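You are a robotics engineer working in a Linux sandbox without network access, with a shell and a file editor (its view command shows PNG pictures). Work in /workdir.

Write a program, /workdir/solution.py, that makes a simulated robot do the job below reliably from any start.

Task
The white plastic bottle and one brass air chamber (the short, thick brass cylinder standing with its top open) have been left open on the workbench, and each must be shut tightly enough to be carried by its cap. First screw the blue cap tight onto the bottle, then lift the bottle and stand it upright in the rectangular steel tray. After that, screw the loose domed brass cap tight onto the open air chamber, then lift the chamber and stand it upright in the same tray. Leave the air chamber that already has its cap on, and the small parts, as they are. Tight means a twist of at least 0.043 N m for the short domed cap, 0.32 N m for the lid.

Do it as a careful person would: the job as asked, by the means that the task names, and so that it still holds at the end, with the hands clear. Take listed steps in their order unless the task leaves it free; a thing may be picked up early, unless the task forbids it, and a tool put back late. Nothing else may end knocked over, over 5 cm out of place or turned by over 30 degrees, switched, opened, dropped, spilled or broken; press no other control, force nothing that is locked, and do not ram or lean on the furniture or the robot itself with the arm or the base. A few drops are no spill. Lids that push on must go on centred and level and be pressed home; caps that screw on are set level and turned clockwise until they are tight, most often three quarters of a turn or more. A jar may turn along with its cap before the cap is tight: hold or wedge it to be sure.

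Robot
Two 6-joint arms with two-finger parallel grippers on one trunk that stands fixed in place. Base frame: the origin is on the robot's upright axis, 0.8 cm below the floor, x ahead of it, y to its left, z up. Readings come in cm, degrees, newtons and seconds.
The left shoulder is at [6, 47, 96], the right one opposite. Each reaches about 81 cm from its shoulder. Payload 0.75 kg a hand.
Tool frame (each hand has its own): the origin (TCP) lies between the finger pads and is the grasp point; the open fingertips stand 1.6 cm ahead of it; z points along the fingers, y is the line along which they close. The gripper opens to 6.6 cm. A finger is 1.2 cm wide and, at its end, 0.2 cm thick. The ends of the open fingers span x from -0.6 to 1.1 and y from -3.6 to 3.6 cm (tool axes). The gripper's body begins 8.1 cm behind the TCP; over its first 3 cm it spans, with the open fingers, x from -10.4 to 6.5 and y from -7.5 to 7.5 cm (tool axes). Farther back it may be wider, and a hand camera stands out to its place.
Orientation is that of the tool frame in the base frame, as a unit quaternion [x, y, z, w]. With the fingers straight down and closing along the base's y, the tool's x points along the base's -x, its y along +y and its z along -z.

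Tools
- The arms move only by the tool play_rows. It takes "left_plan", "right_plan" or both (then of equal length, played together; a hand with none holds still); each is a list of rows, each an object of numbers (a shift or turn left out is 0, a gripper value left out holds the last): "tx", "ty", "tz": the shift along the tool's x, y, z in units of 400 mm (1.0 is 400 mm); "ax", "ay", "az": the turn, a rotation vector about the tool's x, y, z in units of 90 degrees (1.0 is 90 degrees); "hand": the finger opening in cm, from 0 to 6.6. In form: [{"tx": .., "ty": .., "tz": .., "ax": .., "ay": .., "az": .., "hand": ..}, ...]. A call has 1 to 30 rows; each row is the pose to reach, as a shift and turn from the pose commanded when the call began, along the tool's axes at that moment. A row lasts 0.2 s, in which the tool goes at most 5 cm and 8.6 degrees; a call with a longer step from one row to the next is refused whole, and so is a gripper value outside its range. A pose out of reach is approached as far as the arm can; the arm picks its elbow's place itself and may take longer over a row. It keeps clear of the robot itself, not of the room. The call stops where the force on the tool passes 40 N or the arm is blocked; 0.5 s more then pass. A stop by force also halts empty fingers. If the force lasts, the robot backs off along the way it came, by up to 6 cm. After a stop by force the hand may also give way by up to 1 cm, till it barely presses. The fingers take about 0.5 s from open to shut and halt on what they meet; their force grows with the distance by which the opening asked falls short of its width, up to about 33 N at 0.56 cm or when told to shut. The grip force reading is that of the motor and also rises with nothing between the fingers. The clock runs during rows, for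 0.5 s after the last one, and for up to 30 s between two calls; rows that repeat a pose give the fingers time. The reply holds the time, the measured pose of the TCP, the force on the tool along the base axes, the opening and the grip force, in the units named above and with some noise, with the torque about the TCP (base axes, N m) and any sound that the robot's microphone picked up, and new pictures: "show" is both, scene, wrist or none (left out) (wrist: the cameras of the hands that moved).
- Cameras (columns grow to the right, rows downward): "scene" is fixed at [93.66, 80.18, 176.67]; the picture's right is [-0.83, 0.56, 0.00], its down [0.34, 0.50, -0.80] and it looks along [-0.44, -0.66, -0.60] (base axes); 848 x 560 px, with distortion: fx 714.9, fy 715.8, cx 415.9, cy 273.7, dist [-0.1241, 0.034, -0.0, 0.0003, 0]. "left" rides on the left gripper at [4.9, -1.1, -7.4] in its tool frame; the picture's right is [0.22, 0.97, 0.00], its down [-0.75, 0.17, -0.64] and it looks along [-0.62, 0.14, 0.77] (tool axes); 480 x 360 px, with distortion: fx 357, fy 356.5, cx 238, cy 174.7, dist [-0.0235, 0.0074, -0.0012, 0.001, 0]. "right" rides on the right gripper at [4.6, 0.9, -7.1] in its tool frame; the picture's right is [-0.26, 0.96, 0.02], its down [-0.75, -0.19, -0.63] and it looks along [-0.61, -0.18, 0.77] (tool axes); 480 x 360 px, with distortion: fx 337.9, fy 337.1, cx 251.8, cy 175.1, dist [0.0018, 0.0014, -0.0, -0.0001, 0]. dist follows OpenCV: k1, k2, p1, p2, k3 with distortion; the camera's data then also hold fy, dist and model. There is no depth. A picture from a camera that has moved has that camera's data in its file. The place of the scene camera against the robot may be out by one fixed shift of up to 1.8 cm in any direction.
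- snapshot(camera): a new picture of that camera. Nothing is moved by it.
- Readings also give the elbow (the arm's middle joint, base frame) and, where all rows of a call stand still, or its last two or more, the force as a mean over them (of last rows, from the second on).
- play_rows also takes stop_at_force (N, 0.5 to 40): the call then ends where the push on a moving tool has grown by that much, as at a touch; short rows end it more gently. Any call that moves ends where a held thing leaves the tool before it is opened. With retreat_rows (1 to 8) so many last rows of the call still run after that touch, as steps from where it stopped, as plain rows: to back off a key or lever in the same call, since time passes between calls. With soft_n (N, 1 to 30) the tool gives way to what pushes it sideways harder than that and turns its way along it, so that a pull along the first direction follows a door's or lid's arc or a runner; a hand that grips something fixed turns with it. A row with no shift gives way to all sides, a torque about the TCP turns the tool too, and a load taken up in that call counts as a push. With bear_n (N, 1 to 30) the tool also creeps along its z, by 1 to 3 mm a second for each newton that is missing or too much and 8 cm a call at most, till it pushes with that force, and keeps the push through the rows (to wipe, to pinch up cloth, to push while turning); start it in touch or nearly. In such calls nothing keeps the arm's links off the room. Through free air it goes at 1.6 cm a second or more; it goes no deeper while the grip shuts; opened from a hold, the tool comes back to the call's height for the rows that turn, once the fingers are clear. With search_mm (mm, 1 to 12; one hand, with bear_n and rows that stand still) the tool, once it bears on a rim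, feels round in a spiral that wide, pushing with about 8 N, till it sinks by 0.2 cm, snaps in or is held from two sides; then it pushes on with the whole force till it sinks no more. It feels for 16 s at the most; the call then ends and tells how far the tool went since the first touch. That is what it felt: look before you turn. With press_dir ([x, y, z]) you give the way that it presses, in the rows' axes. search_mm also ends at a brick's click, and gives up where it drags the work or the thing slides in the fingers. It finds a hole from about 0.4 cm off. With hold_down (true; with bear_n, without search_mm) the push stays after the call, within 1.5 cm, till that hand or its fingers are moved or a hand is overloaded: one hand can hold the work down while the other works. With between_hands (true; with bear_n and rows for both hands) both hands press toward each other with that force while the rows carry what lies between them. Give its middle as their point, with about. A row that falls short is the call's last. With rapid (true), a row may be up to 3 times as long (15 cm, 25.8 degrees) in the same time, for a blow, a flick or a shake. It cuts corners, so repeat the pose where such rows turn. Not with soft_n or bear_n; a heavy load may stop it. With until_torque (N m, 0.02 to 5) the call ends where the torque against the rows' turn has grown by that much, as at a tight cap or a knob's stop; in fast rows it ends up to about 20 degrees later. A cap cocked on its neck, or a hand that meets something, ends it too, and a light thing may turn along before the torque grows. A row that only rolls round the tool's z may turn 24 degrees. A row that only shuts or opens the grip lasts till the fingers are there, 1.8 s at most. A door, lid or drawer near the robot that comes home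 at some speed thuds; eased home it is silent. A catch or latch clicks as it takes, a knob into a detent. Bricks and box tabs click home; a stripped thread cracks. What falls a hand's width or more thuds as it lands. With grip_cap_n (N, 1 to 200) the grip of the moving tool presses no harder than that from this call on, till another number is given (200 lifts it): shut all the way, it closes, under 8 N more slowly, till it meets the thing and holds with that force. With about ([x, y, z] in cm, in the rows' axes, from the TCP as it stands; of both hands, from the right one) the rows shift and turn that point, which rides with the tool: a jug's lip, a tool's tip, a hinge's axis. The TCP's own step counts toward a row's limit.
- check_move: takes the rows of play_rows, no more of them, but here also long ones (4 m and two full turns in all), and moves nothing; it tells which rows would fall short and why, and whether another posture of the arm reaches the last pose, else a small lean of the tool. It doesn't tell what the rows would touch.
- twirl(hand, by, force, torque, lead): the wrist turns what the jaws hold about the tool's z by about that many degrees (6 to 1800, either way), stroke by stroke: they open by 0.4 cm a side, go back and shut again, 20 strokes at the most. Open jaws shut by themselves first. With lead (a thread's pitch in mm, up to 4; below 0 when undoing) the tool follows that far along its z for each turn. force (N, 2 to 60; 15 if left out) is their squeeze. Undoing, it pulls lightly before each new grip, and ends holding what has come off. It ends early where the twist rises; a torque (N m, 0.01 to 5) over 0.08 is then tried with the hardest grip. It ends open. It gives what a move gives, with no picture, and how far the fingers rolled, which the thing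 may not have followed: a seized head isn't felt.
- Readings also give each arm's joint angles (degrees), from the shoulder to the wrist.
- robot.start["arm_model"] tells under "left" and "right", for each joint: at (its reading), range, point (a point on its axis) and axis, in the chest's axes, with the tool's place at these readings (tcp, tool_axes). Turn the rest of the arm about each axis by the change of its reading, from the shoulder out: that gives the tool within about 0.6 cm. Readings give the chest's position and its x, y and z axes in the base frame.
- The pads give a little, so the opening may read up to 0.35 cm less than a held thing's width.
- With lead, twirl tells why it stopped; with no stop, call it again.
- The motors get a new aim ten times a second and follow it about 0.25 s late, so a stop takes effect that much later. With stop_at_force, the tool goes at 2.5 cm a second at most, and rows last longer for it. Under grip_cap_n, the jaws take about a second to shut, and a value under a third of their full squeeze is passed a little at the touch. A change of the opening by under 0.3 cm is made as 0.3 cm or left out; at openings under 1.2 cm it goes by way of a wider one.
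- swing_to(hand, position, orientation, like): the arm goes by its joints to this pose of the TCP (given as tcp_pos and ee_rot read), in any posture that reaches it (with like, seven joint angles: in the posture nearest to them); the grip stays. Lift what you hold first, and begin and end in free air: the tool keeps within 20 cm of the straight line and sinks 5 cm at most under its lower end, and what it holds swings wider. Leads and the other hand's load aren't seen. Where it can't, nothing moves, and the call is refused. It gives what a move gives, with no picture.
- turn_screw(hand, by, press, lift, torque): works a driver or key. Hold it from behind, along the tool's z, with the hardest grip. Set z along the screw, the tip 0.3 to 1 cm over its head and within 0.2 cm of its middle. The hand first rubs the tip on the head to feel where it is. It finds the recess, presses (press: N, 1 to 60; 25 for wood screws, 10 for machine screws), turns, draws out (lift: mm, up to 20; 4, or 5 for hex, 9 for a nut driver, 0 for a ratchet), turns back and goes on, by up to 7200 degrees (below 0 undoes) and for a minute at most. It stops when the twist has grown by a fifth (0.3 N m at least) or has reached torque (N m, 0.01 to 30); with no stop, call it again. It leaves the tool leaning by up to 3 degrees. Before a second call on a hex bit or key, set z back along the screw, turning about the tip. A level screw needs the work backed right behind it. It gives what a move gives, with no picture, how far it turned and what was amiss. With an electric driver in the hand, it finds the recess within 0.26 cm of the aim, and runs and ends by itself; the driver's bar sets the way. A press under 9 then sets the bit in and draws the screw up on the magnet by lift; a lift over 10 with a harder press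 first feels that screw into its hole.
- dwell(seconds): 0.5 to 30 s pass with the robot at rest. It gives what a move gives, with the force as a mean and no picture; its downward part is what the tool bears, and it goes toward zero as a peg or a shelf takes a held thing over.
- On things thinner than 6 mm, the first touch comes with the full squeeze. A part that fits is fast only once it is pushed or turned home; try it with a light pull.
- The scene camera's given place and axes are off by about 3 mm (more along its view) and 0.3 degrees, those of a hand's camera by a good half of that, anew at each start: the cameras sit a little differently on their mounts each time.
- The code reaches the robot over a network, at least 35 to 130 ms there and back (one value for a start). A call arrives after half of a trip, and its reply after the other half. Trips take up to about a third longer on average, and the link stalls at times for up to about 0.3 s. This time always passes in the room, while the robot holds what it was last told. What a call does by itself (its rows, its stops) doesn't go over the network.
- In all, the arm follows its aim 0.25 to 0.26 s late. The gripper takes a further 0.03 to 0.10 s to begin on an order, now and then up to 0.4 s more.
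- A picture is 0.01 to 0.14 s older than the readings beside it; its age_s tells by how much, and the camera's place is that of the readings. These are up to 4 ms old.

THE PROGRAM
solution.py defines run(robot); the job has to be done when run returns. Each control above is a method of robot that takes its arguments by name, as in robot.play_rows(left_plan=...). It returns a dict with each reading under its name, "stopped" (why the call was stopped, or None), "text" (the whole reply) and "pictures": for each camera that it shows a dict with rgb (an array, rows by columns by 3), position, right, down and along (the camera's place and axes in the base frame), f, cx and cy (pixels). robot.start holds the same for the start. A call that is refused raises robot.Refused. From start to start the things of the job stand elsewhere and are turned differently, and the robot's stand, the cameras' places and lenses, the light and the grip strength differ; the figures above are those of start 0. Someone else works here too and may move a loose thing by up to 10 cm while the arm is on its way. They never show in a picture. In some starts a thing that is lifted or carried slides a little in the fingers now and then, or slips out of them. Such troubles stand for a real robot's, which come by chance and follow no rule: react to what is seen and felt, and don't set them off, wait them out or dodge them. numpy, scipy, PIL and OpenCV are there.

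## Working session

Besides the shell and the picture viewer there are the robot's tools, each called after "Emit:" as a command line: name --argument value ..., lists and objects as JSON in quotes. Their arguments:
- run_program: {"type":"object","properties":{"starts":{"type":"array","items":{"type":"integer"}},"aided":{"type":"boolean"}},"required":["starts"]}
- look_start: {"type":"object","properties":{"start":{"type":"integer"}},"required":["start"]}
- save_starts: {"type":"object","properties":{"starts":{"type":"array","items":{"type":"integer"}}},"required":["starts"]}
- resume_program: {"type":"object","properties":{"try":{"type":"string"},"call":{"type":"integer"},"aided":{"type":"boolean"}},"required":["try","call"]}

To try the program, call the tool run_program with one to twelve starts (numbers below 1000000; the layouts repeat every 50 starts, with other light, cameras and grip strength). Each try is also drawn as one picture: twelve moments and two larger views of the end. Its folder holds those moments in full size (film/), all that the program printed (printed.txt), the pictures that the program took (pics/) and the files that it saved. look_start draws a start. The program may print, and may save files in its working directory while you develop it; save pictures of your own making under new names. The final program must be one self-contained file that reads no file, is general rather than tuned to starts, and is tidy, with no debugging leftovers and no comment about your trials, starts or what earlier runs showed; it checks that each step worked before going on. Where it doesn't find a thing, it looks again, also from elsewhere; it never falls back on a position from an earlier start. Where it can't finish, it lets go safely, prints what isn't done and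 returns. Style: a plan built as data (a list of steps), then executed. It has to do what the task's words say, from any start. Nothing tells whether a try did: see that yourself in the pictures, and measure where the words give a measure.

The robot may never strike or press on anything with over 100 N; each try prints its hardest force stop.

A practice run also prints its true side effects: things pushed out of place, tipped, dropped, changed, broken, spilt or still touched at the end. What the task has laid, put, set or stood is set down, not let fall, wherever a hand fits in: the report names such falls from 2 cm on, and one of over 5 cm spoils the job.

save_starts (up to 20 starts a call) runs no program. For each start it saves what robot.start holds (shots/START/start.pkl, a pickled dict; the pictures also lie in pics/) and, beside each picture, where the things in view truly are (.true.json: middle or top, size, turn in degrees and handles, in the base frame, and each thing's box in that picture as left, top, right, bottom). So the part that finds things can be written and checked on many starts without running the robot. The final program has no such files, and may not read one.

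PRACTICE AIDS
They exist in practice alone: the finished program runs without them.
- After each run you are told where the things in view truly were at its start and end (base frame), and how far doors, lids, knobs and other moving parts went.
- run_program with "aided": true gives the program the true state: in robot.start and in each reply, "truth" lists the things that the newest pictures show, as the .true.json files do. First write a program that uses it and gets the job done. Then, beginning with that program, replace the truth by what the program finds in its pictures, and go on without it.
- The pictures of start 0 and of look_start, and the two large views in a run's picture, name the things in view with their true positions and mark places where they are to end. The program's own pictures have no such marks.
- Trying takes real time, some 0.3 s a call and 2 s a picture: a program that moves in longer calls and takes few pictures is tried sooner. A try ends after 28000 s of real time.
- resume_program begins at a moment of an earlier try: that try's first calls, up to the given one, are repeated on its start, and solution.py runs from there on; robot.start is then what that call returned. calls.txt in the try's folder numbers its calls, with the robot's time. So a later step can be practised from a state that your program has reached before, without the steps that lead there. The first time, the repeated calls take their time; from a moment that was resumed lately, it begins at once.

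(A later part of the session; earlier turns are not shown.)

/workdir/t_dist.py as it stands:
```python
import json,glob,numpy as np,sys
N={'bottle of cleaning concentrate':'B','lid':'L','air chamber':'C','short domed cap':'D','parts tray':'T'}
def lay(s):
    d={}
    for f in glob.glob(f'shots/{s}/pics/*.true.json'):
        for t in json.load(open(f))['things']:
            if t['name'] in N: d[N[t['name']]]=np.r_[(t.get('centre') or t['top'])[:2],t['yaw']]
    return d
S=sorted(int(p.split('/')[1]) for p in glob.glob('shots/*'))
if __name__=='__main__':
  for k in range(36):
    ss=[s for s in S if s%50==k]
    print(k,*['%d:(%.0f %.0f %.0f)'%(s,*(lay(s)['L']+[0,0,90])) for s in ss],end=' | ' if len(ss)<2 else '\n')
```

```bash
cd /workdir && cat src/80_job.py | head -c 29000
```

```text
# ---------------------------------------------------------------- handling the things

class Grip(NamedTuple):
    side: str
    thing: str
    height: float  # where the pads hold, along the thing's axis from its foot
    depth: float   # how far ahead of the TCP that is
    width: float
    lean: float = 0.0
    yaws: tuple = (0, 30, -30, 60, -60, 90, -90, 120, -120)
    play: float = 0.8  # how far the thing may slide before it has to be gripped anew

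    @property
    def gape(self):
        return min(self.width + 2.4, FULL_OPEN)


class Thread(NamedTuple):
    loose: Grip    # the hold on the loose cap
    cap: Grip      # the hold on the cap once it is on its vessel
    shut: Shape
    rests: float   # how high over the vessel's foot the cap's foot rests before it is turned
    pitch: float
    tight: float   # N m asked for
    aim: float     # N m applied, so that the reading's noise leaves no doubt
    nip: float     # degrees for each of the last small twists


WOUND, UNWOUND = 150.0, -150.0  # the wrist roll at the end and at the start of a stroke
HOVER = 7.0                     # how far back a hand looks before it goes in
CARRY = 2.0                     # how high over the bench things are carried
HOLD_OUT = 5.5                  # how high the chamber is held for the other hand to fit under it
ASKEW = (0, -15, 15, -30, 30)
CROSSWISE = (90, -90)
SPARES = (1.0, 0.6, 0.25)       # shares of the usual margins of room and reach, tried in turn
QUARTER_TURN = (-40, 50)        # the leans between which a fallen thing is righted
DABS = [0.0] + [0.14 * turn(z=135 * k)[:3, 0] for k in range(8)]  # where a cap is tried, from the mouth's middle

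BOTTLE_BODY = Grip("right", "bottle", 10.3, 0.0, 6.4, 85, ASKEW)
BOTTLE_FETCH = BOTTLE_BODY._replace(side="left")
CHAMBER_BODY = Grip("right", "chamber", 2.3, 0.5, 3.0, 88, ASKEW)
CHAMBER_CARRY = Grip("right", "chamber", 3.3, 0.8, 3.0, 35, ASKEW, play=2.2)
LID_THREAD = Thread(Grip("left", "lid", 0.95, 1.0, 3.2), Grip("left", "bottle", 16.6, 1.0, 3.2, yaws=(-UNWOUND,)),
                    SHUT_BOTTLE, rests=15.8, pitch=0.3, tight=0.32, aim=0.5, nip=3.0)
DOME_THREAD = Thread(Grip("left", "dome", 1.6, 1.0, 2.7), Grip("left", "chamber", 5.7, 1.0, 2.7, yaws=(90, 60, 30, 0)),
                     SHUT_CHAMBER, rests=4.15, pitch=0.13, tight=0.043, aim=0.16, nip=1.0)


class Job(Cell):
    """The steps of the plan. Each raises Failed where it does not see or feel that it has worked."""

    def grasp(self, grip, foot, yaw):
        """The tool's pose for a grip, with the fingertips kept off the bench."""
        tool = self.arms[grip.side].toward(foot + grip.height * UP, grip.lean, yaw) @ shift(z=-grip.depth)
        return shift(z=max(self.floor(foot) + 0.3 - fingertip_height(tool), 0)) @ tool

    def best_yaw(self, grip, foot, spare=0.0):
        """The first yaw in which a grip has reach, room and a bent wrist with the thing standing at `foot`, or None."""
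        arm, best, most, reach = self.arms[grip.side], None, 0.2 + 1.2 * spare, REACH - 1 + 3.4 * spare
        busy, rods = self.other(arm).grip and not self.other(arm).holds(grip.thing), None
        for yaw in grip.yaws:
            postures = [arm.chain.solve(self.grasp(grip, foot, yaw) @ shift(z=-back), reach) for back in (0, 3)]
            if all(q is not None for q in postures):
                rods = self.obstacles(busy and arm, grip.thing) if rods is None else rods
                room = min(min(self.clearance(arm.balls(q, grip.gape), rods), abs(q[4]) / 3 - 2) for q in postures)
                if room > 2.0:
                    return yaw
                if room > most + 0.05:
                    best, most = yaw, room
        return best

    def allows(self, needs):
        """A test of places: whether each (grip, height over the place) has room and reach to spare there."""
        return lambda point, spare: all(self.best_yaw(grip, point + rise * UP, spare) is not None
                                        for grip, rise in needs)

    def easiest(self, grips, *points):
        """Those of the grips that have the most to spare for lifting a thing at each of these places."""
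        for spare in SPARES:
            if found := [grip for grip in grips
                         if all(self.allows([(grip, 0), (grip, CARRY)])(point, spare) for point in points)]:
                return found
        return grips

    def spot(self, thing, *wishes, near=None, ignoring=None):
        """The free place on the bench nearest to a thing that passes all tests of the first wish that can be met."""
        shape, here = self.shapes[thing], np.r_[self.foot(thing)[:2], self.level]
        size = shape.radius if self.is_upright(thing) else max(shape.radius, shape.height / 2)
        taken = cKDTree(self.obstacles(None, thing, ignoring)[:, :2])
        for spare in SPARES:
            cells = grid(WORK_AREA[0] + (0, 10), WORK_AREA[1] - 10, 1.5 * spare, self.level)
            points = np.r_[[here], cells.reshape(-1, 3)]
            free = taken.query(points[:, :2])[0] > size + 1.0 + 1.5 * spare
            free &= self.bench.depth(points) > (size + 1.5) * spare ** 2
            free[0] |= self.foot(thing)[2] < self.level + 0.7
            points = points[free & (self.floor(points) == self.level)]
            points = points[np.argsort(np.linalg.norm(points - (here if near is None else near), axis=1))]
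            for tests, point in itertools.product(wishes, points):
                if all(test(point, spare) for test in tests):
                    return point
        raise Failed(f"there is no free place for the {shape.name}")

    def gripped_foot(self, grip):
        """Where the foot would be if the thing stood upright under the place that is gripped."""
        return carry(self.pose(grip.thing), grip.height * UP) - grip.height * UP

    def take(self, *grips):
        """Go in to a thing with the first grip that has room, looking again at each stop; returns the arm."""
        for grip in grips:
            arm = self.arms[grip.side]
            if arm.grip == grip:
                return arm
            if (yaw := self.best_yaw(grip, self.gripped_foot(grip))) is not None and not arm.grip:
                break
        else:
            raise Failed(f"no hand has room to grip the {self.shapes[grips[0].thing].name}")

        def goal(back, first=self.pose(grip.thing)):
            veer = wrap(2 * (bearing(self.pose(grip.thing)[:3, 2]) - bearing(first[:3, 2]))) / 2
            return self.grasp(grip, self.gripped_foot(grip), yaw + veer * is_lying(first)) @ shift(z=-back)

        if not self.other(arm).grip:
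            self.park(self.other(arm).side)
        arm.set_opening(grip.gape)
        self.travel(arm, arm.chain.forward(arm.chain.carried(arm.solve(goal(0)), goal(HOVER)[:3, 3])))
        for back, near in ((3.0, (0.2, 0.07, 0.3)), (0.0, (0.1, 0.07, 0.15))):
            self.sight(arm, grip.thing, loose=self.other(arm).holds(grip.thing))
            arm.glide(goal(back), 0.7)
            arm.settle(goal(back), near)
        self.close(grip)
        return arm

    def close(self, grip):
        arm, pose = self.arms[grip.side], self.pose(grip.thing)
        arm.set_opening(0.0)
        held = inverse(arm.tool()) @ pose
        arm.grip, arm.held = grip, shift(y=-carry(held, grip.height * UP)[1]) @ held
        if not -0.65 < arm.opening() - grip.width < 0.15:
            self.let_go(grip.side)
            raise Failed(f"the fingers did not close on the {self.shapes[grip.thing].name}")

    def check_hold(self, arm, arrived=False):
        """Feel that the thing is still held, and see how it sits; the bottle is too near to the camera for that."""
        grip, name = arm.grip, self.shapes[arm.grip.thing].name
        if arm.has_lost_hold():
            raise Failed(f"the {name} slipped out of the fingers")
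        if grip.thing != "bottle" and not self.sees_in_hand(arm):
            raise Failed(f"the {name} is not seen in the fingers")
        if carry(inverse(arm.held), grip.depth * UP)[2] > grip.height + grip.play and not arrived:
            raise Failed(f"the {name} slid in the fingers")

    def lift(self, side):
        arm = self.arms[side]
        foot = self.foot(arm.grip.thing)
        goal = shift(z=max(self.floor(foot) + CARRY - foot[2], 0)) @ arm.tool()
        arm.glide(goal, 0.7)
        arm.settle(goal, (0.4, 0.4, 0.4), 2.0)
        self.check_hold(arm)

    def carry_over(self, arm, point, height=CARRY):
        """Carry what is held to `height` over a point, leaning so that it can be set down there."""
        grip, shape, point = arm.grip, self.shapes[arm.grip.thing], point + height * UP
        askew = wrap(4 * (bearing(-arm.held[[2, 0], 2]) - grip.lean)) / 4
        grip = grip._replace(lean=grip.lean + askew * (abs(askew) > 7))

        def pose(yaw):
            tool = arm.toward(point, grip.lean, yaw)
            return shift(*point - shape.underside(tool @ arm.held)) @ tool

        yaw = self.best_yaw(grip, np.r_[point[:2], carry(pose(0), grip.depth * UP)[2] - grip.height])
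        if yaw is None:
            raise Failed(f"there is no room for the {shape.name}")
        self.travel(arm, pose(yaw))
        arm.settle(pose(yaw), (0.3, 0.3, 0.3))

    def rest(self, thing):
        """Note that a thing rests on the bench or in the tray."""
        foot, axis = self.foot(thing), self.pose(thing)[:3, 2]
        tip = 90 * round(angle_between(axis, UP) / 90)
        self.note(thing, shift(*foot[:2], self.floor(foot)) @ self.shapes[thing].stance(bearing(axis), tip))

    def set_down(self, side):
        """Lower what is held until it bears on the bench or the tray."""
        arm = self.arms[side]
        thing, floor = arm.grip.thing, self.floor(self.foot(arm.grip.thing))
        arm.glide(shift(z=floor + 0.1 - min(self.foot(thing)[2], fingertip_height(arm.tool()))) @ arm.tool(), 0.5)
        arm.bear(3)
        miss = self.foot(thing)[2] - floor
        self.rest(thing)
        if abs(miss) > 1.2:
            raise Failed(f"the {self.shapes[thing].name} came to rest {miss:.1f} cm off its height")

    def let_go(self, side):
        """Open the fingers and draw them clear; they leave the bottle by way of its narrow neck."""
        arm = self.arms[side]
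        grip, tool = arm.grip, arm.tool()
        self.note(grip.thing, self.pose(grip.thing))
        if arm.opening() > 0.5:
            arm.set_opening(grip.gape)
        arm.grip = None
        if grip in (BOTTLE_BODY, BOTTLE_FETCH):
            tool = shift(z=4.0) @ tool
            arm.glide(tool, 0.6)
        arm.glide(arm.chain.forward(arm.chain.carried(arm.posture(), carry(tool, (0, 0, -6.0)))))

    def move(self, grips, point):
        """Set a thing down at a point unless it is there; the right hand stays on the bottle."""
        foot = self.foot(grips[0].thing)
        if np.linalg.norm(foot - point) > 0.8:
            arm = self.take(*self.easiest(grips, foot, point))
            self.lift(arm.side)
            self.carry_over(arm, point)
            self.check_hold(arm, arrived=True)
            self.set_down(arm.side)
            if arm.grip != BOTTLE_BODY:
                self.let_go(arm.side)

    def bring(self, grip, needs, *tests):
        """Stand a small thing where the needed grips reach it; from afar, leaning hands fetch it and pass it on."""
        if self.left.holds(grip.thing):
            return
        grips = [grip._replace(side=side, lean=lean, yaws=ASKEW + (60, -60, 90, -90))
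                 for side in self.arms for lean in (0, 15, 25, 35, 50)]
        both_hands = [[self.allows([(each, CARRY) for each in grips if each.lean == lean])] for lean in (25, 35)]
        for halfway in (both_hands, []):
            usable = self.easiest(grips, self.foot(grip.thing))
            if self.arms[usable[0].side].holds("bottle"):
                self.let_go(usable[0].side)
            carriers = [self.allows([(each, 0), (each, CARRY)]) for each in usable if each.side == usable[0].side]
            direct = [*tests, self.allows(needs), lambda *place: any(test(*place) for test in carriers)]
            self.move(grips, self.spot(grip.thing, direct, *halfway))

    def stand_up(self, grip):
        """Put a fallen thing back on its foot by quarter turns, laying it crosswise to the arm in between."""
        thing, shape = grip.thing, self.shapes[grip.thing]
        for _ in range(6):
            if self.is_upright(thing):
                return
            grips, lying, low = [], is_lying(self.pose(thing)), min(shape.radius - grip.height, 0) + 0.8
            height = grip.height if lying else shape.height - grip.height
            for lean, (side, arm) in itertools.product((QUARTER_TURN[0], 0, 20, 35), self.arms.items()):
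                along = bearing(self.pose(thing)[:3, 2]) - bearing(self.foot(thing) - arm.chain.shoulder)
                yaws = (along, along + 180)[:1 + (lean >= 0)] if lying else CROSSWISE + ASKEW
                grips.append(Grip(side, thing, height, min(grip.depth, 0.7), grip.width, lean, yaws))
            arm = self.take(*grips)
            self.lift(arm.side)
            turns = self.allows([(arm.grip._replace(lean=lean, yaws=(yaw,)), low)
                                 for lean in QUARTER_TURN for yaw in CROSSWISE])
            point = self.spot(thing, [lambda each, _: self.bench.depth(each) > 7, turns], [turns])
            rights = arm.grip.lean < 0 and (hand_pose(point, 0, QUARTER_TURN[1]) @ arm.held)[2, 2] > -0.5
            arm.grip = arm.grip._replace(lean=QUARTER_TURN[1] if rights else arm.grip.lean, yaws=CROSSWISE)
            self.carry_over(arm, point)
            self.check_hold(arm, arrived=True)
            self.set_down(arm.side)
            self.let_go(arm.side)
            if self.is_upright(thing):
                self.survey()
        raise Failed(f"the {shape.name} could not be stood up")

    def is_far(self, point):
        """Whether the right arm is stretched too far at a place to lift the bottle there."""
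        return self.right.chain.solve(self.grasp(BOTTLE_BODY, point + CARRY * UP, 0), REACH + 2.2) is None

    def pass_bottle(self, point):
        """Have the left hand carry the bottle to a point."""
        if self.right.grip and np.linalg.norm(self.foot("bottle") - point) > 0.8:
            self.let_go("right")
        self.move([BOTTLE_FETCH], point)

    def take_bottle(self):
        """Take the bottle in the right hand; the left passes it on if the right could not lift it where it is."""
        foot = self.foot("bottle")
        if self.is_far(foot) or not (self.right.grip or self.allows([(BOTTLE_BODY, 0)])(foot, SPARES[-1])):
            lifted = self.allows([(BOTTLE_BODY, 0), (BOTTLE_BODY, 3 * CARRY), (BOTTLE_FETCH, 0)])
            self.pass_bottle(self.spot("bottle", [lifted]))
        self.take(BOTTLE_BODY)

    def move_bottle(self, point):
        """Stand the bottle at a point, with the right hand on it."""
        if self.is_far(point):
            self.pass_bottle(point)
        else:
            self.move([BOTTLE_BODY], point)
        self.take(BOTTLE_BODY)

    def arrange(self):
        """Hold the bottle where the left hand reaches over it, with the blue cap well aside from the right hand."""
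        def apart(bottle, lid, distance):
            hand = np.linspace(bottle, bottle + 20 * unit(self.right.chain.shoulder - bottle), 8)
            return np.linalg.norm((hand - lid)[:, :2], axis=1).min() > distance

        held, capped = self.allows([(BOTTLE_BODY, 0)]), self.allows([(LID_THREAD.cap, 0.2)])
        aside = [lambda point, _, lid=self.foot("lid"): apart(point, lid, 15)]
        stand = self.spot("bottle", aside + [capped, held], aside + [held])
        self.move_bottle(stand)
        if not capped(stand, SPARES[0]):
            stand = self.spot("bottle", [capped, held], ignoring="lid")
        self.bring(LID_THREAD.loose, [(LID_THREAD.loose, 0)], lambda point, _: apart(stand, point, 14))
        self.park("left")
        self.move_bottle(stand)

    def measure_mouth(self, vessel):
        """Look into the open vessel in the posture in which it will be capped, as the cap will hide its mouth."""
        above = carry(self.pose(vessel), (self.shapes[vessel].height + 4.0) * UP)
        self.travel(self.left, pose := self.left.toward(above, 0, -UNWOUND) @ shift(x=0.7))
        self.left.settle(pose, (0.4, 0.4, 0.5), 2.0)
        self.sight(self.left, vessel, loose=self.right.holds(vessel))

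    def set_on(self, thread):
        """Set the held cap level on its vessel's mouth, dabbing round it where it does not sit down at once."""
        arm, cap, vessel = self.left, thread.loose.thing, thread.cap.thing
        mouth = carry(self.pose(vessel), self.shapes[vessel].height * UP)
        sunk = thread.rests - self.shapes[vessel].height

        def goal(height, aside=0.0):
            tool = arm.toward(mouth, 0, -UNWOUND)
            return shift(*mouth + height * UP + aside - (tool @ arm.held)[:3, 3]) @ tool

        def sits():
            return abs(self.pose(cap)[2, 3] - mouth[2] - sunk) < 0.55

        self.travel(arm, goal(2.0))
        self.confirm(arm, vessel)
        for number, aside in enumerate(DABS + DABS[:1] * 2):
            self.check_hold(arm)
            if not self.is_upright(cap):
                raise Failed(f"the {self.shapes[cap].name} is tilted in the fingers")
            arm.glide(goal(0.3, aside), 0.4)
            arm.settle(goal(0.3, aside), (0.06, 0.06, 0.2))
            arm.glide(goal(0.8 * sunk, aside), 0.3)
            if self.pose(cap)[2, 3] < mouth[2] + sunk + 0.9:
                arm.bear(4)
            elif number >= len(DABS):
                arm.bear(6, search_mm=5)
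            if sits():
                return
            arm.glide(goal(1.5), 0.6)
        raise Failed(f"the {self.shapes[cap].name} did not sit down on the mouth")

    def start_thread(self, thread):
        """Give the cap its first stroke; one that binds early is cocked, and is backed off again."""
        arm, cap, vessel = self.left, thread.loose.thing, thread.cap.thing
        arm.roll(WOUND - arm.joints()[5], 10, bear_n=4, until_torque=max(0.15, thread.tight))
        if arm.joints()[5] < UNWOUND + 150:
            arm.roll(UNWOUND - 15 - arm.joints()[5], 10)
            arm.glide(shift(z=3.0) @ arm.tool(), 0.4)
            raise Failed(f"the {self.shapes[cap].name} bound on its thread")
        if not self.right.holds(vessel) and self.sees(vessel, self.look(arm)):
            if np.linalg.norm((self.foot(vessel) - self.foot(cap))[:2]) > 0.8:
                raise Failed(f"the {self.shapes[cap].name} slid off the mouth")
        del self.poses[cap]
        self.shapes[vessel] = thread.shut
        arm.grip, arm.held = thread.cap, inverse(arm.tool()) @ self.pose(vessel)

    def regrip(self, grip):
        """Open a little, roll back for a new stroke and grip again."""
        arm, aloft = self.left, self.right.holds(grip.thing)
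        if not aloft:
            self.rest(grip.thing)
        arm.set_opening(grip.gape)
        arm.grip = None
        arm.roll(UNWOUND - arm.joints()[5], 20)
        if not aloft:
            self.sight(arm, grip.thing)
        arm.settle(self.grasp(grip, self.gripped_foot(grip), -UNWOUND), (0.1, 0.1, 0.15))
        self.close(grip)

    def run_down(self, thread, strokes):
        """Spin the cap down its thread while the bench holds the vessel."""
        for _ in range(strokes):
            self.regrip(thread.cap)
            if self.left.roll(WOUND - self.left.joints()[5], 10, bear_n=3, until_torque=0.15):
                break
        self.regrip(thread.cap)

    def tighten(self, thread):
        """Turn the cap against the other hand's hold until the twist at the wrist shows it to be tight."""
        arm = self.left
        for _ in range(12):
            if arm.joints()[5] > WOUND - 50:
                self.regrip(thread.cap)
            stroke, twists = WOUND - arm.joints()[5], [0.0]
            stopped = arm.roll(stroke, 6, thread.pitch * stroke / 360, until_torque=max(0.1, thread.tight))
            while stopped and len(twists) < 10 and arm.joints()[5] < WOUND + 18 and twists[-1] < thread.aim:
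                arm.check(arm.play([row([0, 0, 0, 0, 0, thread.nip])]))
                twists.append(arm.twist())
            if arm.has_lost_hold():
                raise Failed(f"the fingers slipped off the {thread.shut.name}")
            if max(twists) > (thread.tight + thread.aim) / 2:
                print(f"{thread.shut.name}: tight at {max(twists):.2f} N m")
                self.tight.add(thread.cap.thing)
                return
        raise Failed(f"the cap of the {thread.shut.name} did not come tight")

    def hold_out(self):
        """Hold the chamber where the right hand can come in from the side and, if possible, fetch it later."""
        both = self.allows([(DOME_THREAD.cap, HOLD_OUT - 3), (CHAMBER_BODY, HOLD_OUT)])
        fetched = self.allows([(CHAMBER_CARRY, 0), (CHAMBER_CARRY, CARRY)])
        self.carry_over(self.left, point := self.spot("chamber", [both, fetched], [both]))
        self.check_hold(self.left)
        self.carry_over(self.left, point, HOLD_OUT)
        self.check_hold(self.left)

    def berth(self, grip):
        """A corner of the tray: for the bottle the farthest from the arm, else the farthest from the bottle."""
        inset = TRAY.half - self.shapes[grip.thing].radius - (0.6 if grip.thing == "bottle" else 1.0)
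        corners = carry(self.pose("tray"), [(*inset * signs, 0) for signs in itertools.product((1, -1), repeat=2)])
        corners[:, 2] = self.level + TRAY_FLOOR
        away = self.right.chain.shoulder if grip.thing == "bottle" else self.foot("bottle")
        for corner in sorted(corners, key=lambda corner: -np.linalg.norm(corner - away)):
            if np.linalg.norm(corner - away) > 6 and self.best_yaw(grip, corner) is not None:
                return corner
        raise Failed("the hand has no room at the tray")

    def up_to_tray(self):
        """Carry what the right hand holds low to the tray's side, and see that it has not slid on the way."""
        arm, thing, tray = self.right, self.right.grip.thing, self.foot("tray")
        way = self.foot(thing) - tray
        if np.linalg.norm(way) > 20:
            point = self.spot(thing, [self.allows([(arm.grip, CARRY)])], near=tray + 12 * unit(way))
            self.carry_over(arm, point, TRAY.height + 0.4)
        if thing == "bottle":
            self.inspect(self.left, thing, loose=True)
        self.check_hold(arm)

    def into_tray(self):
        """Stand what the right hand holds in the tray, with a last look at the tray before it goes down."""
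        arm, tray = self.right, self.pose("tray")
        self.carry_over(arm, corner := self.berth(arm.grip), TRAY.height + 1.0)
        self.check_hold(arm, arrived=True)
        self.inspect(self.left, "tray")
        if np.linalg.norm(carry(self.pose("tray") @ inverse(tray), corner) - corner) > 0.6:
            self.carry_over(arm, self.berth(arm.grip), TRAY.height + 1.0)
        self.set_down("right")

    def check_in_tray(self, *vessels):
        """See that the vessels stand upright on the tray's floor."""
        self.inspect(self.right, "tray")
        for vessel in vessels:
            self.inspect(self.right, vessel, loose=True)
            if not self.is_in_tray(vessel):
                raise Failed(f"the {self.shapes[vessel].name} does not stand upright in the tray")

    def put_away(self, side):
        """Set what a hand bears down at the nearest free place."""
        arm = self.arms[side]
        thing = arm.grip.thing
        aloft = self.foot(thing)[2] > self.floor(self.foot(thing)) + 0.4
        supported = self.other(arm).holds(thing) and not self.other(arm).has_lost_hold()
        if aloft and not supported and arm.opening() > 0.55 * arm.grip.width:
            if thing != "bottle":
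                self.sees_in_hand(arm)
            if arm.grip == CHAMBER_BODY:  # the level hand cannot come low enough, so it lays the chamber down
                arm.grip = arm.grip._replace(lean=0, yaws=CROSSWISE + ASKEW)
            self.carry_over(arm, self.spot(thing, [self.allows([(arm.grip, CARRY)])]))
            self.set_down(side)

    def rise(self, side):
        """Take a hand straight up, over whatever may have come to stand round it."""
        arm = self.arms[side]
        above = np.r_[arm.tool()[:2, 3], self.level + 27]
        if arm.tool()[2, 3] < above[2] - 4:
            self.travel(arm, arm.chain.forward(arm.chain.carried(arm.posture(), above)))

    def leave(self):
        """Set down what is still held and take the hands away; a hand that bears nothing goes first."""
        def load(arm):
            return 0 if not arm.grip or arm.has_lost_hold() else 1 if arm.grip == CHAMBER_BODY else 2

        for arm in sorted(self.arms.values(), key=load):
            for step in ([self.put_away, self.let_go] if arm.grip else []) + [self.rise, self.park]:
                try:
                    step(arm.side)
                except Failed as failure:
                    print(f"while taking the hands away: {failure}")
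```

```bash
cd /workdir && cat src/90_plan.py src/10_head.py && cat dev.py inj_drop.py && cat t_many.py && cat t_ev.py
```

```text
# ---------------------------------------------------------------- the plan

class Stage(NamedTuple):
    aim: str
    reached: tuple  # a test of the job's state, with its arguments
    steps: list


ROOM_TO_TURN = [(DOME_THREAD.cap._replace(yaws=(yaw,)), 0.5) for yaw in (150, 60, -30, -120)]

PLAN = [
    Stage("set the blue cap on the bottle", (Job.is_capped, "bottle"), [
        (Job.stand_up, BOTTLE_BODY),
        (Job.stand_up, LID_THREAD.loose),
        (Job.take_bottle,),
        (Job.arrange,),
        (Job.measure_mouth, "bottle"),
        (Job.take, LID_THREAD.loose),
        (Job.lift, "left"),
        (Job.set_on, LID_THREAD),
        (Job.start_thread, LID_THREAD)]),
    Stage("screw the blue cap tight", (Job.is_tight, "bottle"), [
        (Job.take, BOTTLE_BODY),
        (Job.take, LID_THREAD.cap),
        (Job.tighten, LID_THREAD),
        (Job.let_go, "left"),
        (Job.park, "left")]),
    Stage("stand the bottle in the tray", (Job.is_in_tray, "bottle"), [
        (Job.stand_up, BOTTLE_BODY),
        (Job.take_bottle,),
        (Job.lift, "right"),
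        (Job.up_to_tray,),
        (Job.into_tray,),
        (Job.park, "left"),
        (Job.let_go, "right"),
        (Job.check_in_tray, "bottle"),
        (Job.park, "right")]),
    Stage("set the domed cap on the air chamber", (Job.is_capped, "chamber"), [
        (Job.stand_up, CHAMBER_CARRY),
        (Job.stand_up, DOME_THREAD.loose),
        (Job.bring, CHAMBER_CARRY, ROOM_TO_TURN),
        (Job.bring, DOME_THREAD.loose, [(DOME_THREAD.loose, 0)]),
        (Job.measure_mouth, "chamber"),
        (Job.take, DOME_THREAD.loose),
        (Job.lift, "left"),
        (Job.set_on, DOME_THREAD),
        (Job.start_thread, DOME_THREAD),
        (Job.run_down, DOME_THREAD, 5)]),
    Stage("screw the domed cap tight", (Job.is_tight, "chamber"), [
        (Job.stand_up, CHAMBER_CARRY),
        (Job.bring, CHAMBER_CARRY, ROOM_TO_TURN),
        (Job.take, DOME_THREAD.cap),
        (Job.lift, "left"),
        (Job.hold_out,),
        (Job.take, CHAMBER_BODY),
        (Job.tighten, DOME_THREAD),
        (Job.let_go, "right"),
        (Job.set_down, "left"),
        (Job.let_go, "left")]),
    Stage("stand the air chamber in the tray", (Job.is_in_tray, "chamber"), [
        (Job.stand_up, CHAMBER_CARRY),
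        (Job.bring, CHAMBER_CARRY, [(CHAMBER_CARRY, 0)]),
        (Job.take, CHAMBER_CARRY),
        (Job.lift, "right"),
        (Job.up_to_tray,),
        (Job.into_tray,),
        (Job.park, "left"),
        (Job.let_go, "right"),
        (Job.check_in_tray, "chamber", "bottle")]),
]
ROUNDS = 14
REPEATS = 4  # how often in a row the same thing may go wrong


def perform(job, step, *arguments):
    return step(job, *arguments)


def stages_left(job):
    return [stage for stage in PLAN if not perform(job, *stage.reached)]


def run(robot):
    """Look, and work through the stages that are left; after a failed step, put things down and look anew."""
    job, failures = Job(robot), []
    while len(failures) < ROUNDS and (len(failures) < REPEATS or len(set(failures[-REPEATS:])) > 1):
        try:
            job.survey()
            for stage in stages_left(job):
                for step in stage.steps:
                    perform(job, *step)
            return
        except Failed as failure:
            print(failure)
            failures.append(str(failure))
        finally:
            job.leave()
    print("not done: " + "; ".join(stage.aim for stage in stages_left(job) or PLAN[-1:]))
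"""Cap the bottle and the air chamber, and stand both in the steel tray.

Lengths are in cm, angles in degrees, forces in N; poses are 4 x 4 matrices in the base frame.
"""
import copy
import functools
import itertools
from typing import NamedTuple

import cv2
import numpy as np
from scipy import ndimage
from scipy.spatial import cKDTree
from scipy.spatial.distance import cdist
from scipy.spatial.transform import Rotation


class Failed(Exception):
    """A step did not work; the text says what was seen or felt."""




# ---- development only
import pickle,builtins,traceback
np.set_printoptions(precision=2,suppress=True,linewidth=200)
NM={'bottle of cleaning concentrate':'bottle','lid':'lid','air chamber':'chamber','short domed cap':'dome','steel parts tray':'tray'}
class Log:
    def __init__(s,robot):
        s._r=robot;s.start=robot.start;s.Refused=robot.Refused;s.log=[('start',{},robot.start)];s.T={};s.up(robot.start);s.lines=[];s.fits=[]
    def up(s,r):
        for t in r.get('truth') or []:
            if t['name'] in NM: s.T[NM[t['name']]]=dict(t,call=len(s.log))
    def say(s,*a): s.lines.append('%d '%(len(s.log)-1)+' '.join(map(str,a)))
    def __getattr__(s,n):
        def f(**k):
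            r=getattr(s._r,n)(**k);s.up(r)
            s.log.append((n,k,dict(r,pictures={h:dict(p,rgb=cv2.imencode('.png',p['rgb'])[1].tobytes()) for h,p in (r.get('pictures') or {}).items()})))
            odd=[l for l in r['text'].split('\n') if not l.startswith(('time_s','left_','right_','chest','left joints','right joints','taken','stops so far'))]
            if odd and n!='snapshot': s.say('    !',*odd)
            return r
        return f
def resumed(g,run,capped=(),tight=()):
    """the next Job gets the first survey of an earlier run"""
    L=pickle.load(open(f'/workdir/runs/{run}/log.pkl','rb'));link=None
    class Re: start=L[0][2];Refused=g.Refused
    job=Job(Re);views=[]
    for i,(n,k,r) in enumerate(L):
        job.link.readings.update(r)
        if n=='snapshot' and len(views)<16:
            h=k['camera'];p=r['pictures'][h];Re.snapshot=lambda camera:{'pictures':{h:dict(p,rgb=cv2.imdecode(np.frombuffer(p['rgb'],np.uint8),1))}}
            views.append(job.look(job.arms[h]))
    job.level=calibrate([job.left,job.right],views);assert not job.find_all(views);job.bench=Bench(job.level,views,job.things_but())
    job.link.robot=g;job.link.readings.update(g.start);g.lines[:]=['0'];g.fits.clear()
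    for v in capped: job.shapes[v]={'bottle':SHUT_BOTTLE,'chamber':SHUT_CHAMBER}[v];job.poses.pop({'bottle':'lid','chamber':'dome'}[v])
    job.tight=set(tight);Job.__init__=lambda s,r:s.__dict__.update(job.__dict__)
_run=run;ROUNDS=7;REPEATS=3
def run(robot):
    global print,find_nearby,find_anywhere,find_in_hand
    g=Log(robot);jobs=[]
    def print(*a): g.say('##',*a);builtins.print(len(g.log)-1,' '.join(map(str,a)).split('; the comm')[0].split(' (the read')[0].replace('arm was stopped: stopped in ',''))
    def short(a): return a.side if isinstance(a,Arm) else f'{a.side}/{a.thing}' if isinstance(a,Grip) else a if isinstance(a,(str,int,float)) else a.round(1) if isinstance(a,np.ndarray) and a.ndim==1 else '.'
    def state(a): return f"{a.side[0]}{a.tool()[:3,3]} roll{a.joints()[5]:.0f} op{a.opening()} lean{a.grip.lean}"
    def wrapm(name):
        f=getattr(Job,name)
        def w(self,*a,**k):
            n=len(g.log);r=f(self,*a,**k)
            if len(g.log)>n: g.say(name,*map(short,a[:1] if name=='take' else a),'->',*[state(x) for x in self.arms.values() if x.grip],'t%.0f'%self.link.readings['time_s'])
            return r
        setattr(Job,name,w);return f,w
    M=dict(map(wrapm,'survey take lift carry_over set_down let_go set_on start_thread regrip tighten leave'.split()))
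    for _,_,steps in PLAN: steps[:]=[(M.get(s[0],s[0]),)+s[1:] for s in steps]
    look=Cell.look
    def lk(self,arm): v=look(self,arm);v.call=len(g.log)-1;jobs[:]=[self];return v
    Cell.look=lk
    tw=Arm.twist
    def twist(self): t=tw(self);g.lines[-1]+=' [%.0f %.2f]'%(self.joints()[5],t);return t
    Arm.twist=twist
    fn,fa=find_nearby,find_anywhere
    def keep(shape,guess,views,others,loose,p,s): g.fits.append((shape.name,guess,[(v.call,v.arm.side,v.pose,v.tool,cv2.imencode('.png',v.clear)[1]) for v in views],[(h.name,q) for h,q in others],loose,p,s))
    fh=find_in_hand
    def find_in_hand(shape,guess,view,depth): return find_nearby(shape,guess,[view],[],True,fh(shape,guess,view,depth))
    def find_nearby(shape,guess,views,others,loose=False,r=None):
        r=r or fn(shape,guess,views,others,loose);p,s,_=r;keep(shape,guess,views,others,loose,p,s)
        k=[k for k,h in jobs[0].shapes.items() if h is shape];t=g.T.get(k[0]) if k else None
        g.say('  see',shape.name,'%.2f'%s,p[:3,3],'moved',(p-guess)[:3,3],'tilt %.1f'%angle_between(p[:3,2],UP),*(['| true',t['centre'],t['yaw'],t['tilt']] if t and t['call']>=len(g.log)-1 and len(views)==1 else []));return r
    def find_anywhere(shape,tip,floor,views,others):
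        r=sorted(fa(shape,tip,floor,views,others),key=lambda f:-f[2]);keep(shape,r[0][0],views,others,None,*r[0][:2]);u=[f for f in r if np.linalg.norm(f[0][:3,3]-r[0][0][:3,3])>1]
        g.say('  find',shape.name,tip,*['%s %.2f %.0f'%(shape.middle(p)[:2].round(1),s,e) for p,s,e in r[:1]+u[:1]]);return r
    fd=Cell.find
    def find(self,thing,views):
        fd(self,thing,views);t=g.T.get(thing);p=self.poses.get(thing)
        g.lines[-1]+=' => %s | true %s %s'%('-' if p is None else '%s %.0f'%(self.foot(thing)[:2].round(1),angle_between(p[:3,2],UP)),t and t['centre'],t and t['tilt'])
    Cell.find=find
    if 'inject' in globals(): inject(g)
    try: _run(g)
    except Exception: print(traceback.format_exc()[-900:])
    finally:
        pickle.dump(g.log,open('log.pkl','wb'));open('trace.txt','w').write('\n'.join(g.lines)+'\n');j=jobs[0]
        pickle.dump((g.fits,j.level,j.bench and {k:v for k,v in vars(j.bench).items() if k not in('views','things')},[(a.offsets,a.sag,a.mount_error,a.mount) for a in j.arms.values()]),open('state.pkl','wb'))
def inject(g):
    done=[]
    def once(self):
        if done or self.bench.edge>40: return
        done.append(1);self.let_go('left');raise Failed('injected')
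    PLAN[4].steps.insert(5,(once,))
from sim import *
rng=np.random.default_rng(int(sys.argv[1]));n=0
while n<int(sys.argv[2]):
    s=int(rng.integers(36));dx=int(rng.choice([-5,0,0,5,5,10,10,15,20]));dy=int(rng.choice([-20,-15,-10,-5,-5,0,0,5,10]));d=t_dist.lay(s)
    r={k:[np.hypot(v[0]+dx-6,v[1]+dy-y) for y in (47,-47)] for k,v in d.items()}
    if max(min(v) for v in r.values())>66.5 or d['L'][0]+dx>55: continue
    n+=1;print(go(s,dx,dy),flush=True)
import re,glob,numpy as np,sys,collections
R=collections.defaultdict(list)
for f in sorted(glob.glob('runs/*/trace.txt')):
    if int(f[5:8])<26: continue
    c=[]
    for l in open(f):
        m=re.match(r'(\d+) +find ([a-z ]+) (\d+) (.*)',l)
        if not m: continue
        head=m[4].split('=>')[0]
        c+=[(int(m[3]),*map(float,x)) for x in re.findall(r'\[ *(\S+) +(\S+) *\] (\S+) (\S+)',head)]
        if '=>' in l:
            t=re.search(r'true \[(\S+), (\S+), \S+\] (\S+)',l)
            if t:
                x,y,tilt=map(float,t.groups());ok=[k for k in c if np.hypot(k[1]-x,k[2]-y)<(1.5 if tilt<45 else 3.5) and abs(k[0]-tilt)<45];no=[k for k in c if np.hypot(k[1]-x,k[2]-y)>3.5];st=[k for k in c if k not in ok+no]
                b=lambda z:max(z,key=lambda k:k[4]) if z else (0,0,0,0,0)
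                R[m[2]].append((b(no)[4]/max(b(ok)[4],1),f[5:-10],m[1],'true %.2f %.0f'%b(ok)[3:],'false %d %.0f %.0f %.2f %.0f'%b(no),'stance %d %.2f %.0f'%(b(st)[0],*b(st)[3:])))
            c=[]
for k,v in R.items():
    print(k,len(v))
    for r in sorted([r for r in v if r[0]<5 and "041_start10" not in r[1] or "capped a" in k and r[0]<5],reverse=True)[:14 if "dome" in k or "capped a" in k else 4 if "air" in k else 0]: print('  %.2f'%r[0],*r[1:])
```

```bash
cd /workdir && cat src/55_find.py && cat sim.py | head -150
```

```text
# ---------------------------------------------------------------- finding things on the bench

WORK_AREA = np.array([(14.0, -54.0), (78.0, 54.0)])  # corners of what the hands can reach
SLANTS = 12


def grid(low, high, step, height):
    x, y = np.meshgrid(np.arange(low[0], high[0], step), np.arange(low[1], high[1], step), indexing="ij")
    return np.dstack([x, y, np.full(x.shape, height)])


@functools.lru_cache(maxsize=28)
def edge_maps(view):
    """For each slant, a picture of how much an edge of that slant stands out from its surroundings."""
    gx, gy = (slope / FINE for slope in view.slopes)
    xx, xy, yy = (gx * gx).mean(2), (gx * gy).mean(2), (gy * gy).mean(2)
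    maps = []
    for angle in np.arange(SLANTS) * np.pi / SLANTS:
        across = np.clip(xx * np.cos(angle) ** 2 + xy * np.sin(2 * angle) + yy * np.sin(angle) ** 2, 0, xx + yy)
        edges = np.clip((np.sqrt(across) - 1.5 * np.sqrt(xx + yy - across) - 0.7) / 2.5, 0, 1).astype(np.float32)
        edges = cv2.dilate(edges * view.clear, np.ones((5, 5)))
        maps.append((cv2.blur(edges, (3, 3)) - cv2.blur(edges, (41, 41))) * view.clear)
    return np.rint(FINE * np.array(maps)).astype(np.int8)


def likely_places(shape, stances, cells, views, count, tile=22):
    """Slide the shape over a grid in each stance; returns the poses where its outline meets the most edges."""
    votes, weights = np.zeros((2, len(stances)) + cells.shape[:2])
    for view in views:
        middles = view.project(cells + shape.middle(stances[0]))
        limit = np.array(view.clear.shape[::-1]) - 1
        seen = np.all((middles > -0.1 * limit) & (middles < 1.1 * limit), axis=-1)
        for i, j in itertools.product(*(range(0, size, tile) for size in seen.shape)):
            patch = np.s_[i:i + tile, j:j + tile]
            for k, stance in enumerate(stances if seen[patch].any() else []):
                points, normals, _ = outline(shape, shift(*cells[patch][seen[patch]].mean(0)) @ stance, view, None)
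                chosen = np.linspace(0, len(points), 48, endpoint=False).astype(int)
                slants = np.round(bearing(normals[chosen].T) * SLANTS / 180).astype(int) % SLANTS
                pixels = view.project(cells[patch][:, :, None] + carry(stance, points[chosen]))
                x, y = np.moveaxis(np.clip(pixels + 0.5, 0, limit).astype(int), -1, 0)
                votes[k][patch] += edge_maps(view)[slants, y, x].mean(2) * seen[patch]
                weights[k][patch] += view.clear[y, x].mean(2) * seen[patch]
    score = votes / (weights + 0.3 + 0.1 * len(views))
    best = score.max(0)
    peaks = np.argsort(-best * (best == ndimage.maximum_filter(best, 5)), axis=None)[:count]
    return [shift(*cells[i, j]) @ stances[score[:, i, j].argmax()]
            for i, j in zip(*np.unravel_index(peaks, best.shape))]


def find_nearby(shape, guess, views, others, loose=False):
    """Fit a shape close to where it should be; a `loose` one may have slid or tilted, a lying one may have turned."""
    middle, tilt = shape.middle(guess), 4.0 if loose else 0.3
    cells, places = grid(middle[:2] - 1.5, middle[:2] + 1.6, 0.15, middle[2]), [guess]
    for yaw in range(-48, 49, 12) if is_lying(guess) else [0]:
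        stances = [shift(z=rise) @ turn(z=yaw) @ shift(*-middle) @ guess
                   for rise in (np.arange(-2.1, 1, 0.3) if loose else (-0.2, 0.0, 0.2))]
        places += likely_places(shape, stances, cells, views, 1 if is_lying(guess) else 3)
    spread = [0.3, 0.3, 0.3 if loose else 0.1, tilt, tilt, 4.0]
    fits = [fit_shape(shape, pose, views, spread, (0.2, 0.1, 0.0), others) for pose in places]
    return max(fits, key=lambda fit: fit.support - 0.05 * np.linalg.norm((shape.middle(fit.pose) - middle) * [1, 1, 2]))


def find_in_hand(shape, guess, view, depth):
    """Fit a shape that is held `depth` ahead of the TCP: it may have slid down, or even swung between the pads."""
    def merit(fit):
        moved = shape.middle(fit.pose) - shape.middle(guess)
        return fit.support - min(0.3 * np.linalg.norm(moved * [1, 1, 0.2]), 0.12)

    pads, spread = view.tool @ shift(z=depth), [0.12, 0.12, 0.12, 0.6, 0.6, 0.6]
    best = fit_shape(shape, guess, [view], spread, (0.2, 0.1, 0.0), [])
    for swings, aside, step in (([0], 0.5, 0.1), (range(-48, 49, 4), 1.2, 0.25)):
        stances = [shift(*-pads[:3, 3]) @ pads @ turn(y=swing) @ inverse(pads) @ shift(z=-slide) @ guess
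                   for slide in np.arange(-0.5, 0.5 + 0.4 * shape.height, step) for swing in swings]
        cells = carry(pads, [[(x, 0, 0) for x in np.arange(-aside, aside, 0.05)]])
        best = max([best] + [fit_shape(shape, pose, [view], spread, (0.15, 0.07, 0.0), [])
                             for pose in likely_places(shape, stances, cells, [view], 4, tile=99)], key=merit)
        if best.support > shape.sure + 0.1:
            break
    return best


def find_anywhere(shape, tip, floor, views, others):
    """The likeliest fits of a shape that is tipped by this angle and rests at the height that `floor` gives."""
    oblong = shape.half.any() or tip == 90
    stances = [shape.stance(heading, tip) for heading in (range(0, 180, 12) if oblong else [0])]
    cells = grid(*WORK_AREA, 1.0 if shape.half.any() else 0.6 if oblong else 0.4, 0.0)
    cells[..., 2] = floor(cells)
    places = likely_places(shape, stances, cells, views, 5)
    places += [shape.reversed(pose) for pose in places if tip == 90]
    return [fit_shape(shape, pose, views, [0.7, 0.7, 0.15, 0, 0, 7 * oblong], doubts, others)
            for pose in places for doubts in ((0.5, 0.2, 0.0), (0.0, 0.0))]


class Bench:
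    """The bench top as it was first seen: its front edge, and the clutter on it apart from the given things."""

    def __init__(self, level, views, things):
        self.views, self.things = views, things
        cells = grid(*WORK_AREA, 0.25, level)
        texture = self.texture(cells, views)
        self.inward, self.edge = self.front_edge(cells, texture, np.array([pose[:3, 3] for _, pose in things]))
        rough = cells[::4, ::4][ndimage.median_filter(texture, 7)[::4, ::4] > 0.055]
        for shape, pose in things:
            rough = rough[shape.gap(pose, rough) > 2.0 + 0.25 * shape.height]
        self.clutter = rough[self.depth(rough) > 2.0]

    @staticmethod
    def texture(cells, views):
        """How sharply the shade changes at each cell in most of the views."""
        layers = []
        for view in views:
            pixels = view.project(cells)
            smooth = cv2.GaussianBlur(view.rgb.astype(np.float32), (0, 0), 0.8)
            shade = cv2.GaussianBlur(np.log(sample(smooth, pixels) + 15), (0, 0), 0.8)
            slope = np.sqrt(np.square(np.gradient(shade, axis=(0, 1))).sum(0).mean(2))
            layers.append(np.where(cv2.erode(sample(view.clear, pixels), np.ones((5, 5))), slope, np.nan))
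        rank = (0.4 * np.isfinite(layers).sum(0, keepdims=True)).astype(int)
        return np.nan_to_num(np.take_along_axis(np.sort(layers, 0), rank, 0)[0])

    @staticmethod
    def front_edge(cells, texture, feet):
        """The innermost long straight line between the robot and the things: its normal and its offset."""
        lines = []
        for yaw in np.arange(-20, 20.1, 0.5):
            inward = turn(z=yaw)[:3, 0]
            bins = np.maximum(cells @ inward * 2, 0).astype(int).ravel()
            strength = np.bincount(bins, np.minimum(texture, 0.1).ravel())[:int(2 * (feet @ inward).min()) + 2]
            lines.append((strength.max(), inward, np.flatnonzero(strength > 0.6 * strength.max())[-1] / 2))
        return max(lines, key=lambda line: line[0])[1:]

    def depth(self, points):
        """How far points lie behind the front edge."""
        return points @ self.inward - self.edge

    def explains(self, shape, fit):
        """Whether a fit is about as good in the first pictures, where none of the things stood there."""
        if any(other.gap(place, shape.middle(fit.pose)) < 1.0 for other, place in self.things
               if other is shape or other is not TRAY):
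            return False
        before = fit_shape(shape, fit.pose, self.views, [0.1, 0.1, 0.1, 0, 0, 0], [0.0], self.things)
        return before.support > 0.7 * fit.support


"""planner-only simulation: ideal arms, no vision.  python sim.py [v] start:dx:dy ..."""
from offl import *
import t_dist,builtins
ST=pickle.load(open('/workdir/shots/0/start.pkl','rb'))
P=np.concatenate(pickle.load(open('/workdir/clutter.pkl','rb')));u,c=np.unique(P.round(),axis=0,return_counts=True);CL=u[c>5]*[1,1,0]
CL=np.r_[CL,grid((-7,57),(13,73),1.5,0).reshape(-1,3)]
class Ideal(Arm):
    def joints(s): return s.q
    def posture(s): return s.q
    def opening(s): return s.op
    def tool(s): return s.chain.forward(s.q)
    def swing(s,q): s.q=q
    def follow(s,steps): s.q=s.q+np.sum(steps,0)
    def settle(s,pose,*a,**k):
        q=s.chain.solve(pose,twist=s.q[3]);s.q=s.q if q is None else q
        d=s.chain.upper+s.chain.fore-np.linalg.norm(s.chain.links(s.q)[2][:3,3]-s.chain.shoulder);s.least=min(s.least,d if q is not None else -1)
    def set_opening(s,w): s.op=w
    def roll(s,d,*a,**k): s.q=s.q+[0,0,0,0,0,d]
    def bear(s,*a,**k): pass
class Sim(Job):
    def __init__(s,start,dx,dy,verbose=False,moves={}):
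        Job.__init__(s,Fake(ST));s.verbose=verbose;s.takes=0
        d=t_dist.lay(start);d.setdefault('D',d['L']+turn(z=d['L'][2]+90)[:3,:3]@[2.9,15,0]);d.setdefault('T',np.r_[d['L'][:2]+[0,-36],30.])
        s.level=[t for t in json.load(open(f'/workdir/shots/{start}/pics/000_scene.true.json'))['things'] if t['name']=='lid'][0]['foot_top_z'][0]
        F=shift(d['L'][0]+dx,d['L'][1]+dy,s.level)@turn(z=d['L'][2]+90)
        for k,n in zip('BTCLD',THINGS): s.poses[n]=shift(*d[k][:2]+[dx,dy]+moves.get(k,0),s.level)@turn(z=d[k][2])
        b=s.bench=Bench.__new__(Bench);b.inward=F[:3,0];b.edge=F[:3,3]@b.inward-10.4;c=carry(F,CL);b.clutter=c[(c[:,0]<74)&(abs(c[:,1])<54)]
        for a in s.arms.values(): a.__class__=Ideal;a.q=a.solve(s.station(a,*PARK));a.op=6.6;a.least=99
        s.link=lambda *a,**k:None
    def look(s,arm): return None
    def sees(s,*a,**k): return True
    def sees_in_hand(s,arm): return True
    def confirm(s,*a): pass
    def survey(s): s.park('left');s.park('right')
    def close(s,grip):
        a=s.arms[grip.side];a.set_opening=lambda w:setattr(a,'op',grip.width-.3);Job.close(s,grip);del a.set_opening
    def lift(s,side):
        s.takes+=1;Job.lift(s,side);g=s.arms[side].grip
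        if s.verbose: print('  lift',side,g.thing,g.lean,s.foot(g.thing)[:2].round(1),end='')
    def set_down(s,side):
        Job.set_down(s,side)
        if s.verbose: print(' ->',s.foot(s.arms[side].grip.thing)[:2].round(1))
    def tighten(s,t): s.regrip(t.cap);s.tight.add(t.cap.thing)
import json
def go(start,dx,dy,verbose=False,moves={},prep=None):
    j=Sim(start,dx,dy,verbose,moves);t=time.time()
    if prep and prep(j) is False: return None
    try:
        for st in stages_left(j):
            for step in st.steps: getattr(j,step[0].__name__)(*step[1:])
        r='ok'
    except Failed as f: r=f'FAIL {PLAN.index(st)}.{step[0].__name__}: {f}'
    return f'{start}:{dx}:{dy} {r} lifts{j.takes} least {j.left.least:.1f} {j.right.least:.1f} {time.time()-t:.0f}s'
if __name__=='__main__':
    v=sys.argv[1]=='v'
    for a in sys.argv[1+v:]: print(go(*map(int,(a+':0:0').split(':')[:3]),v))
```

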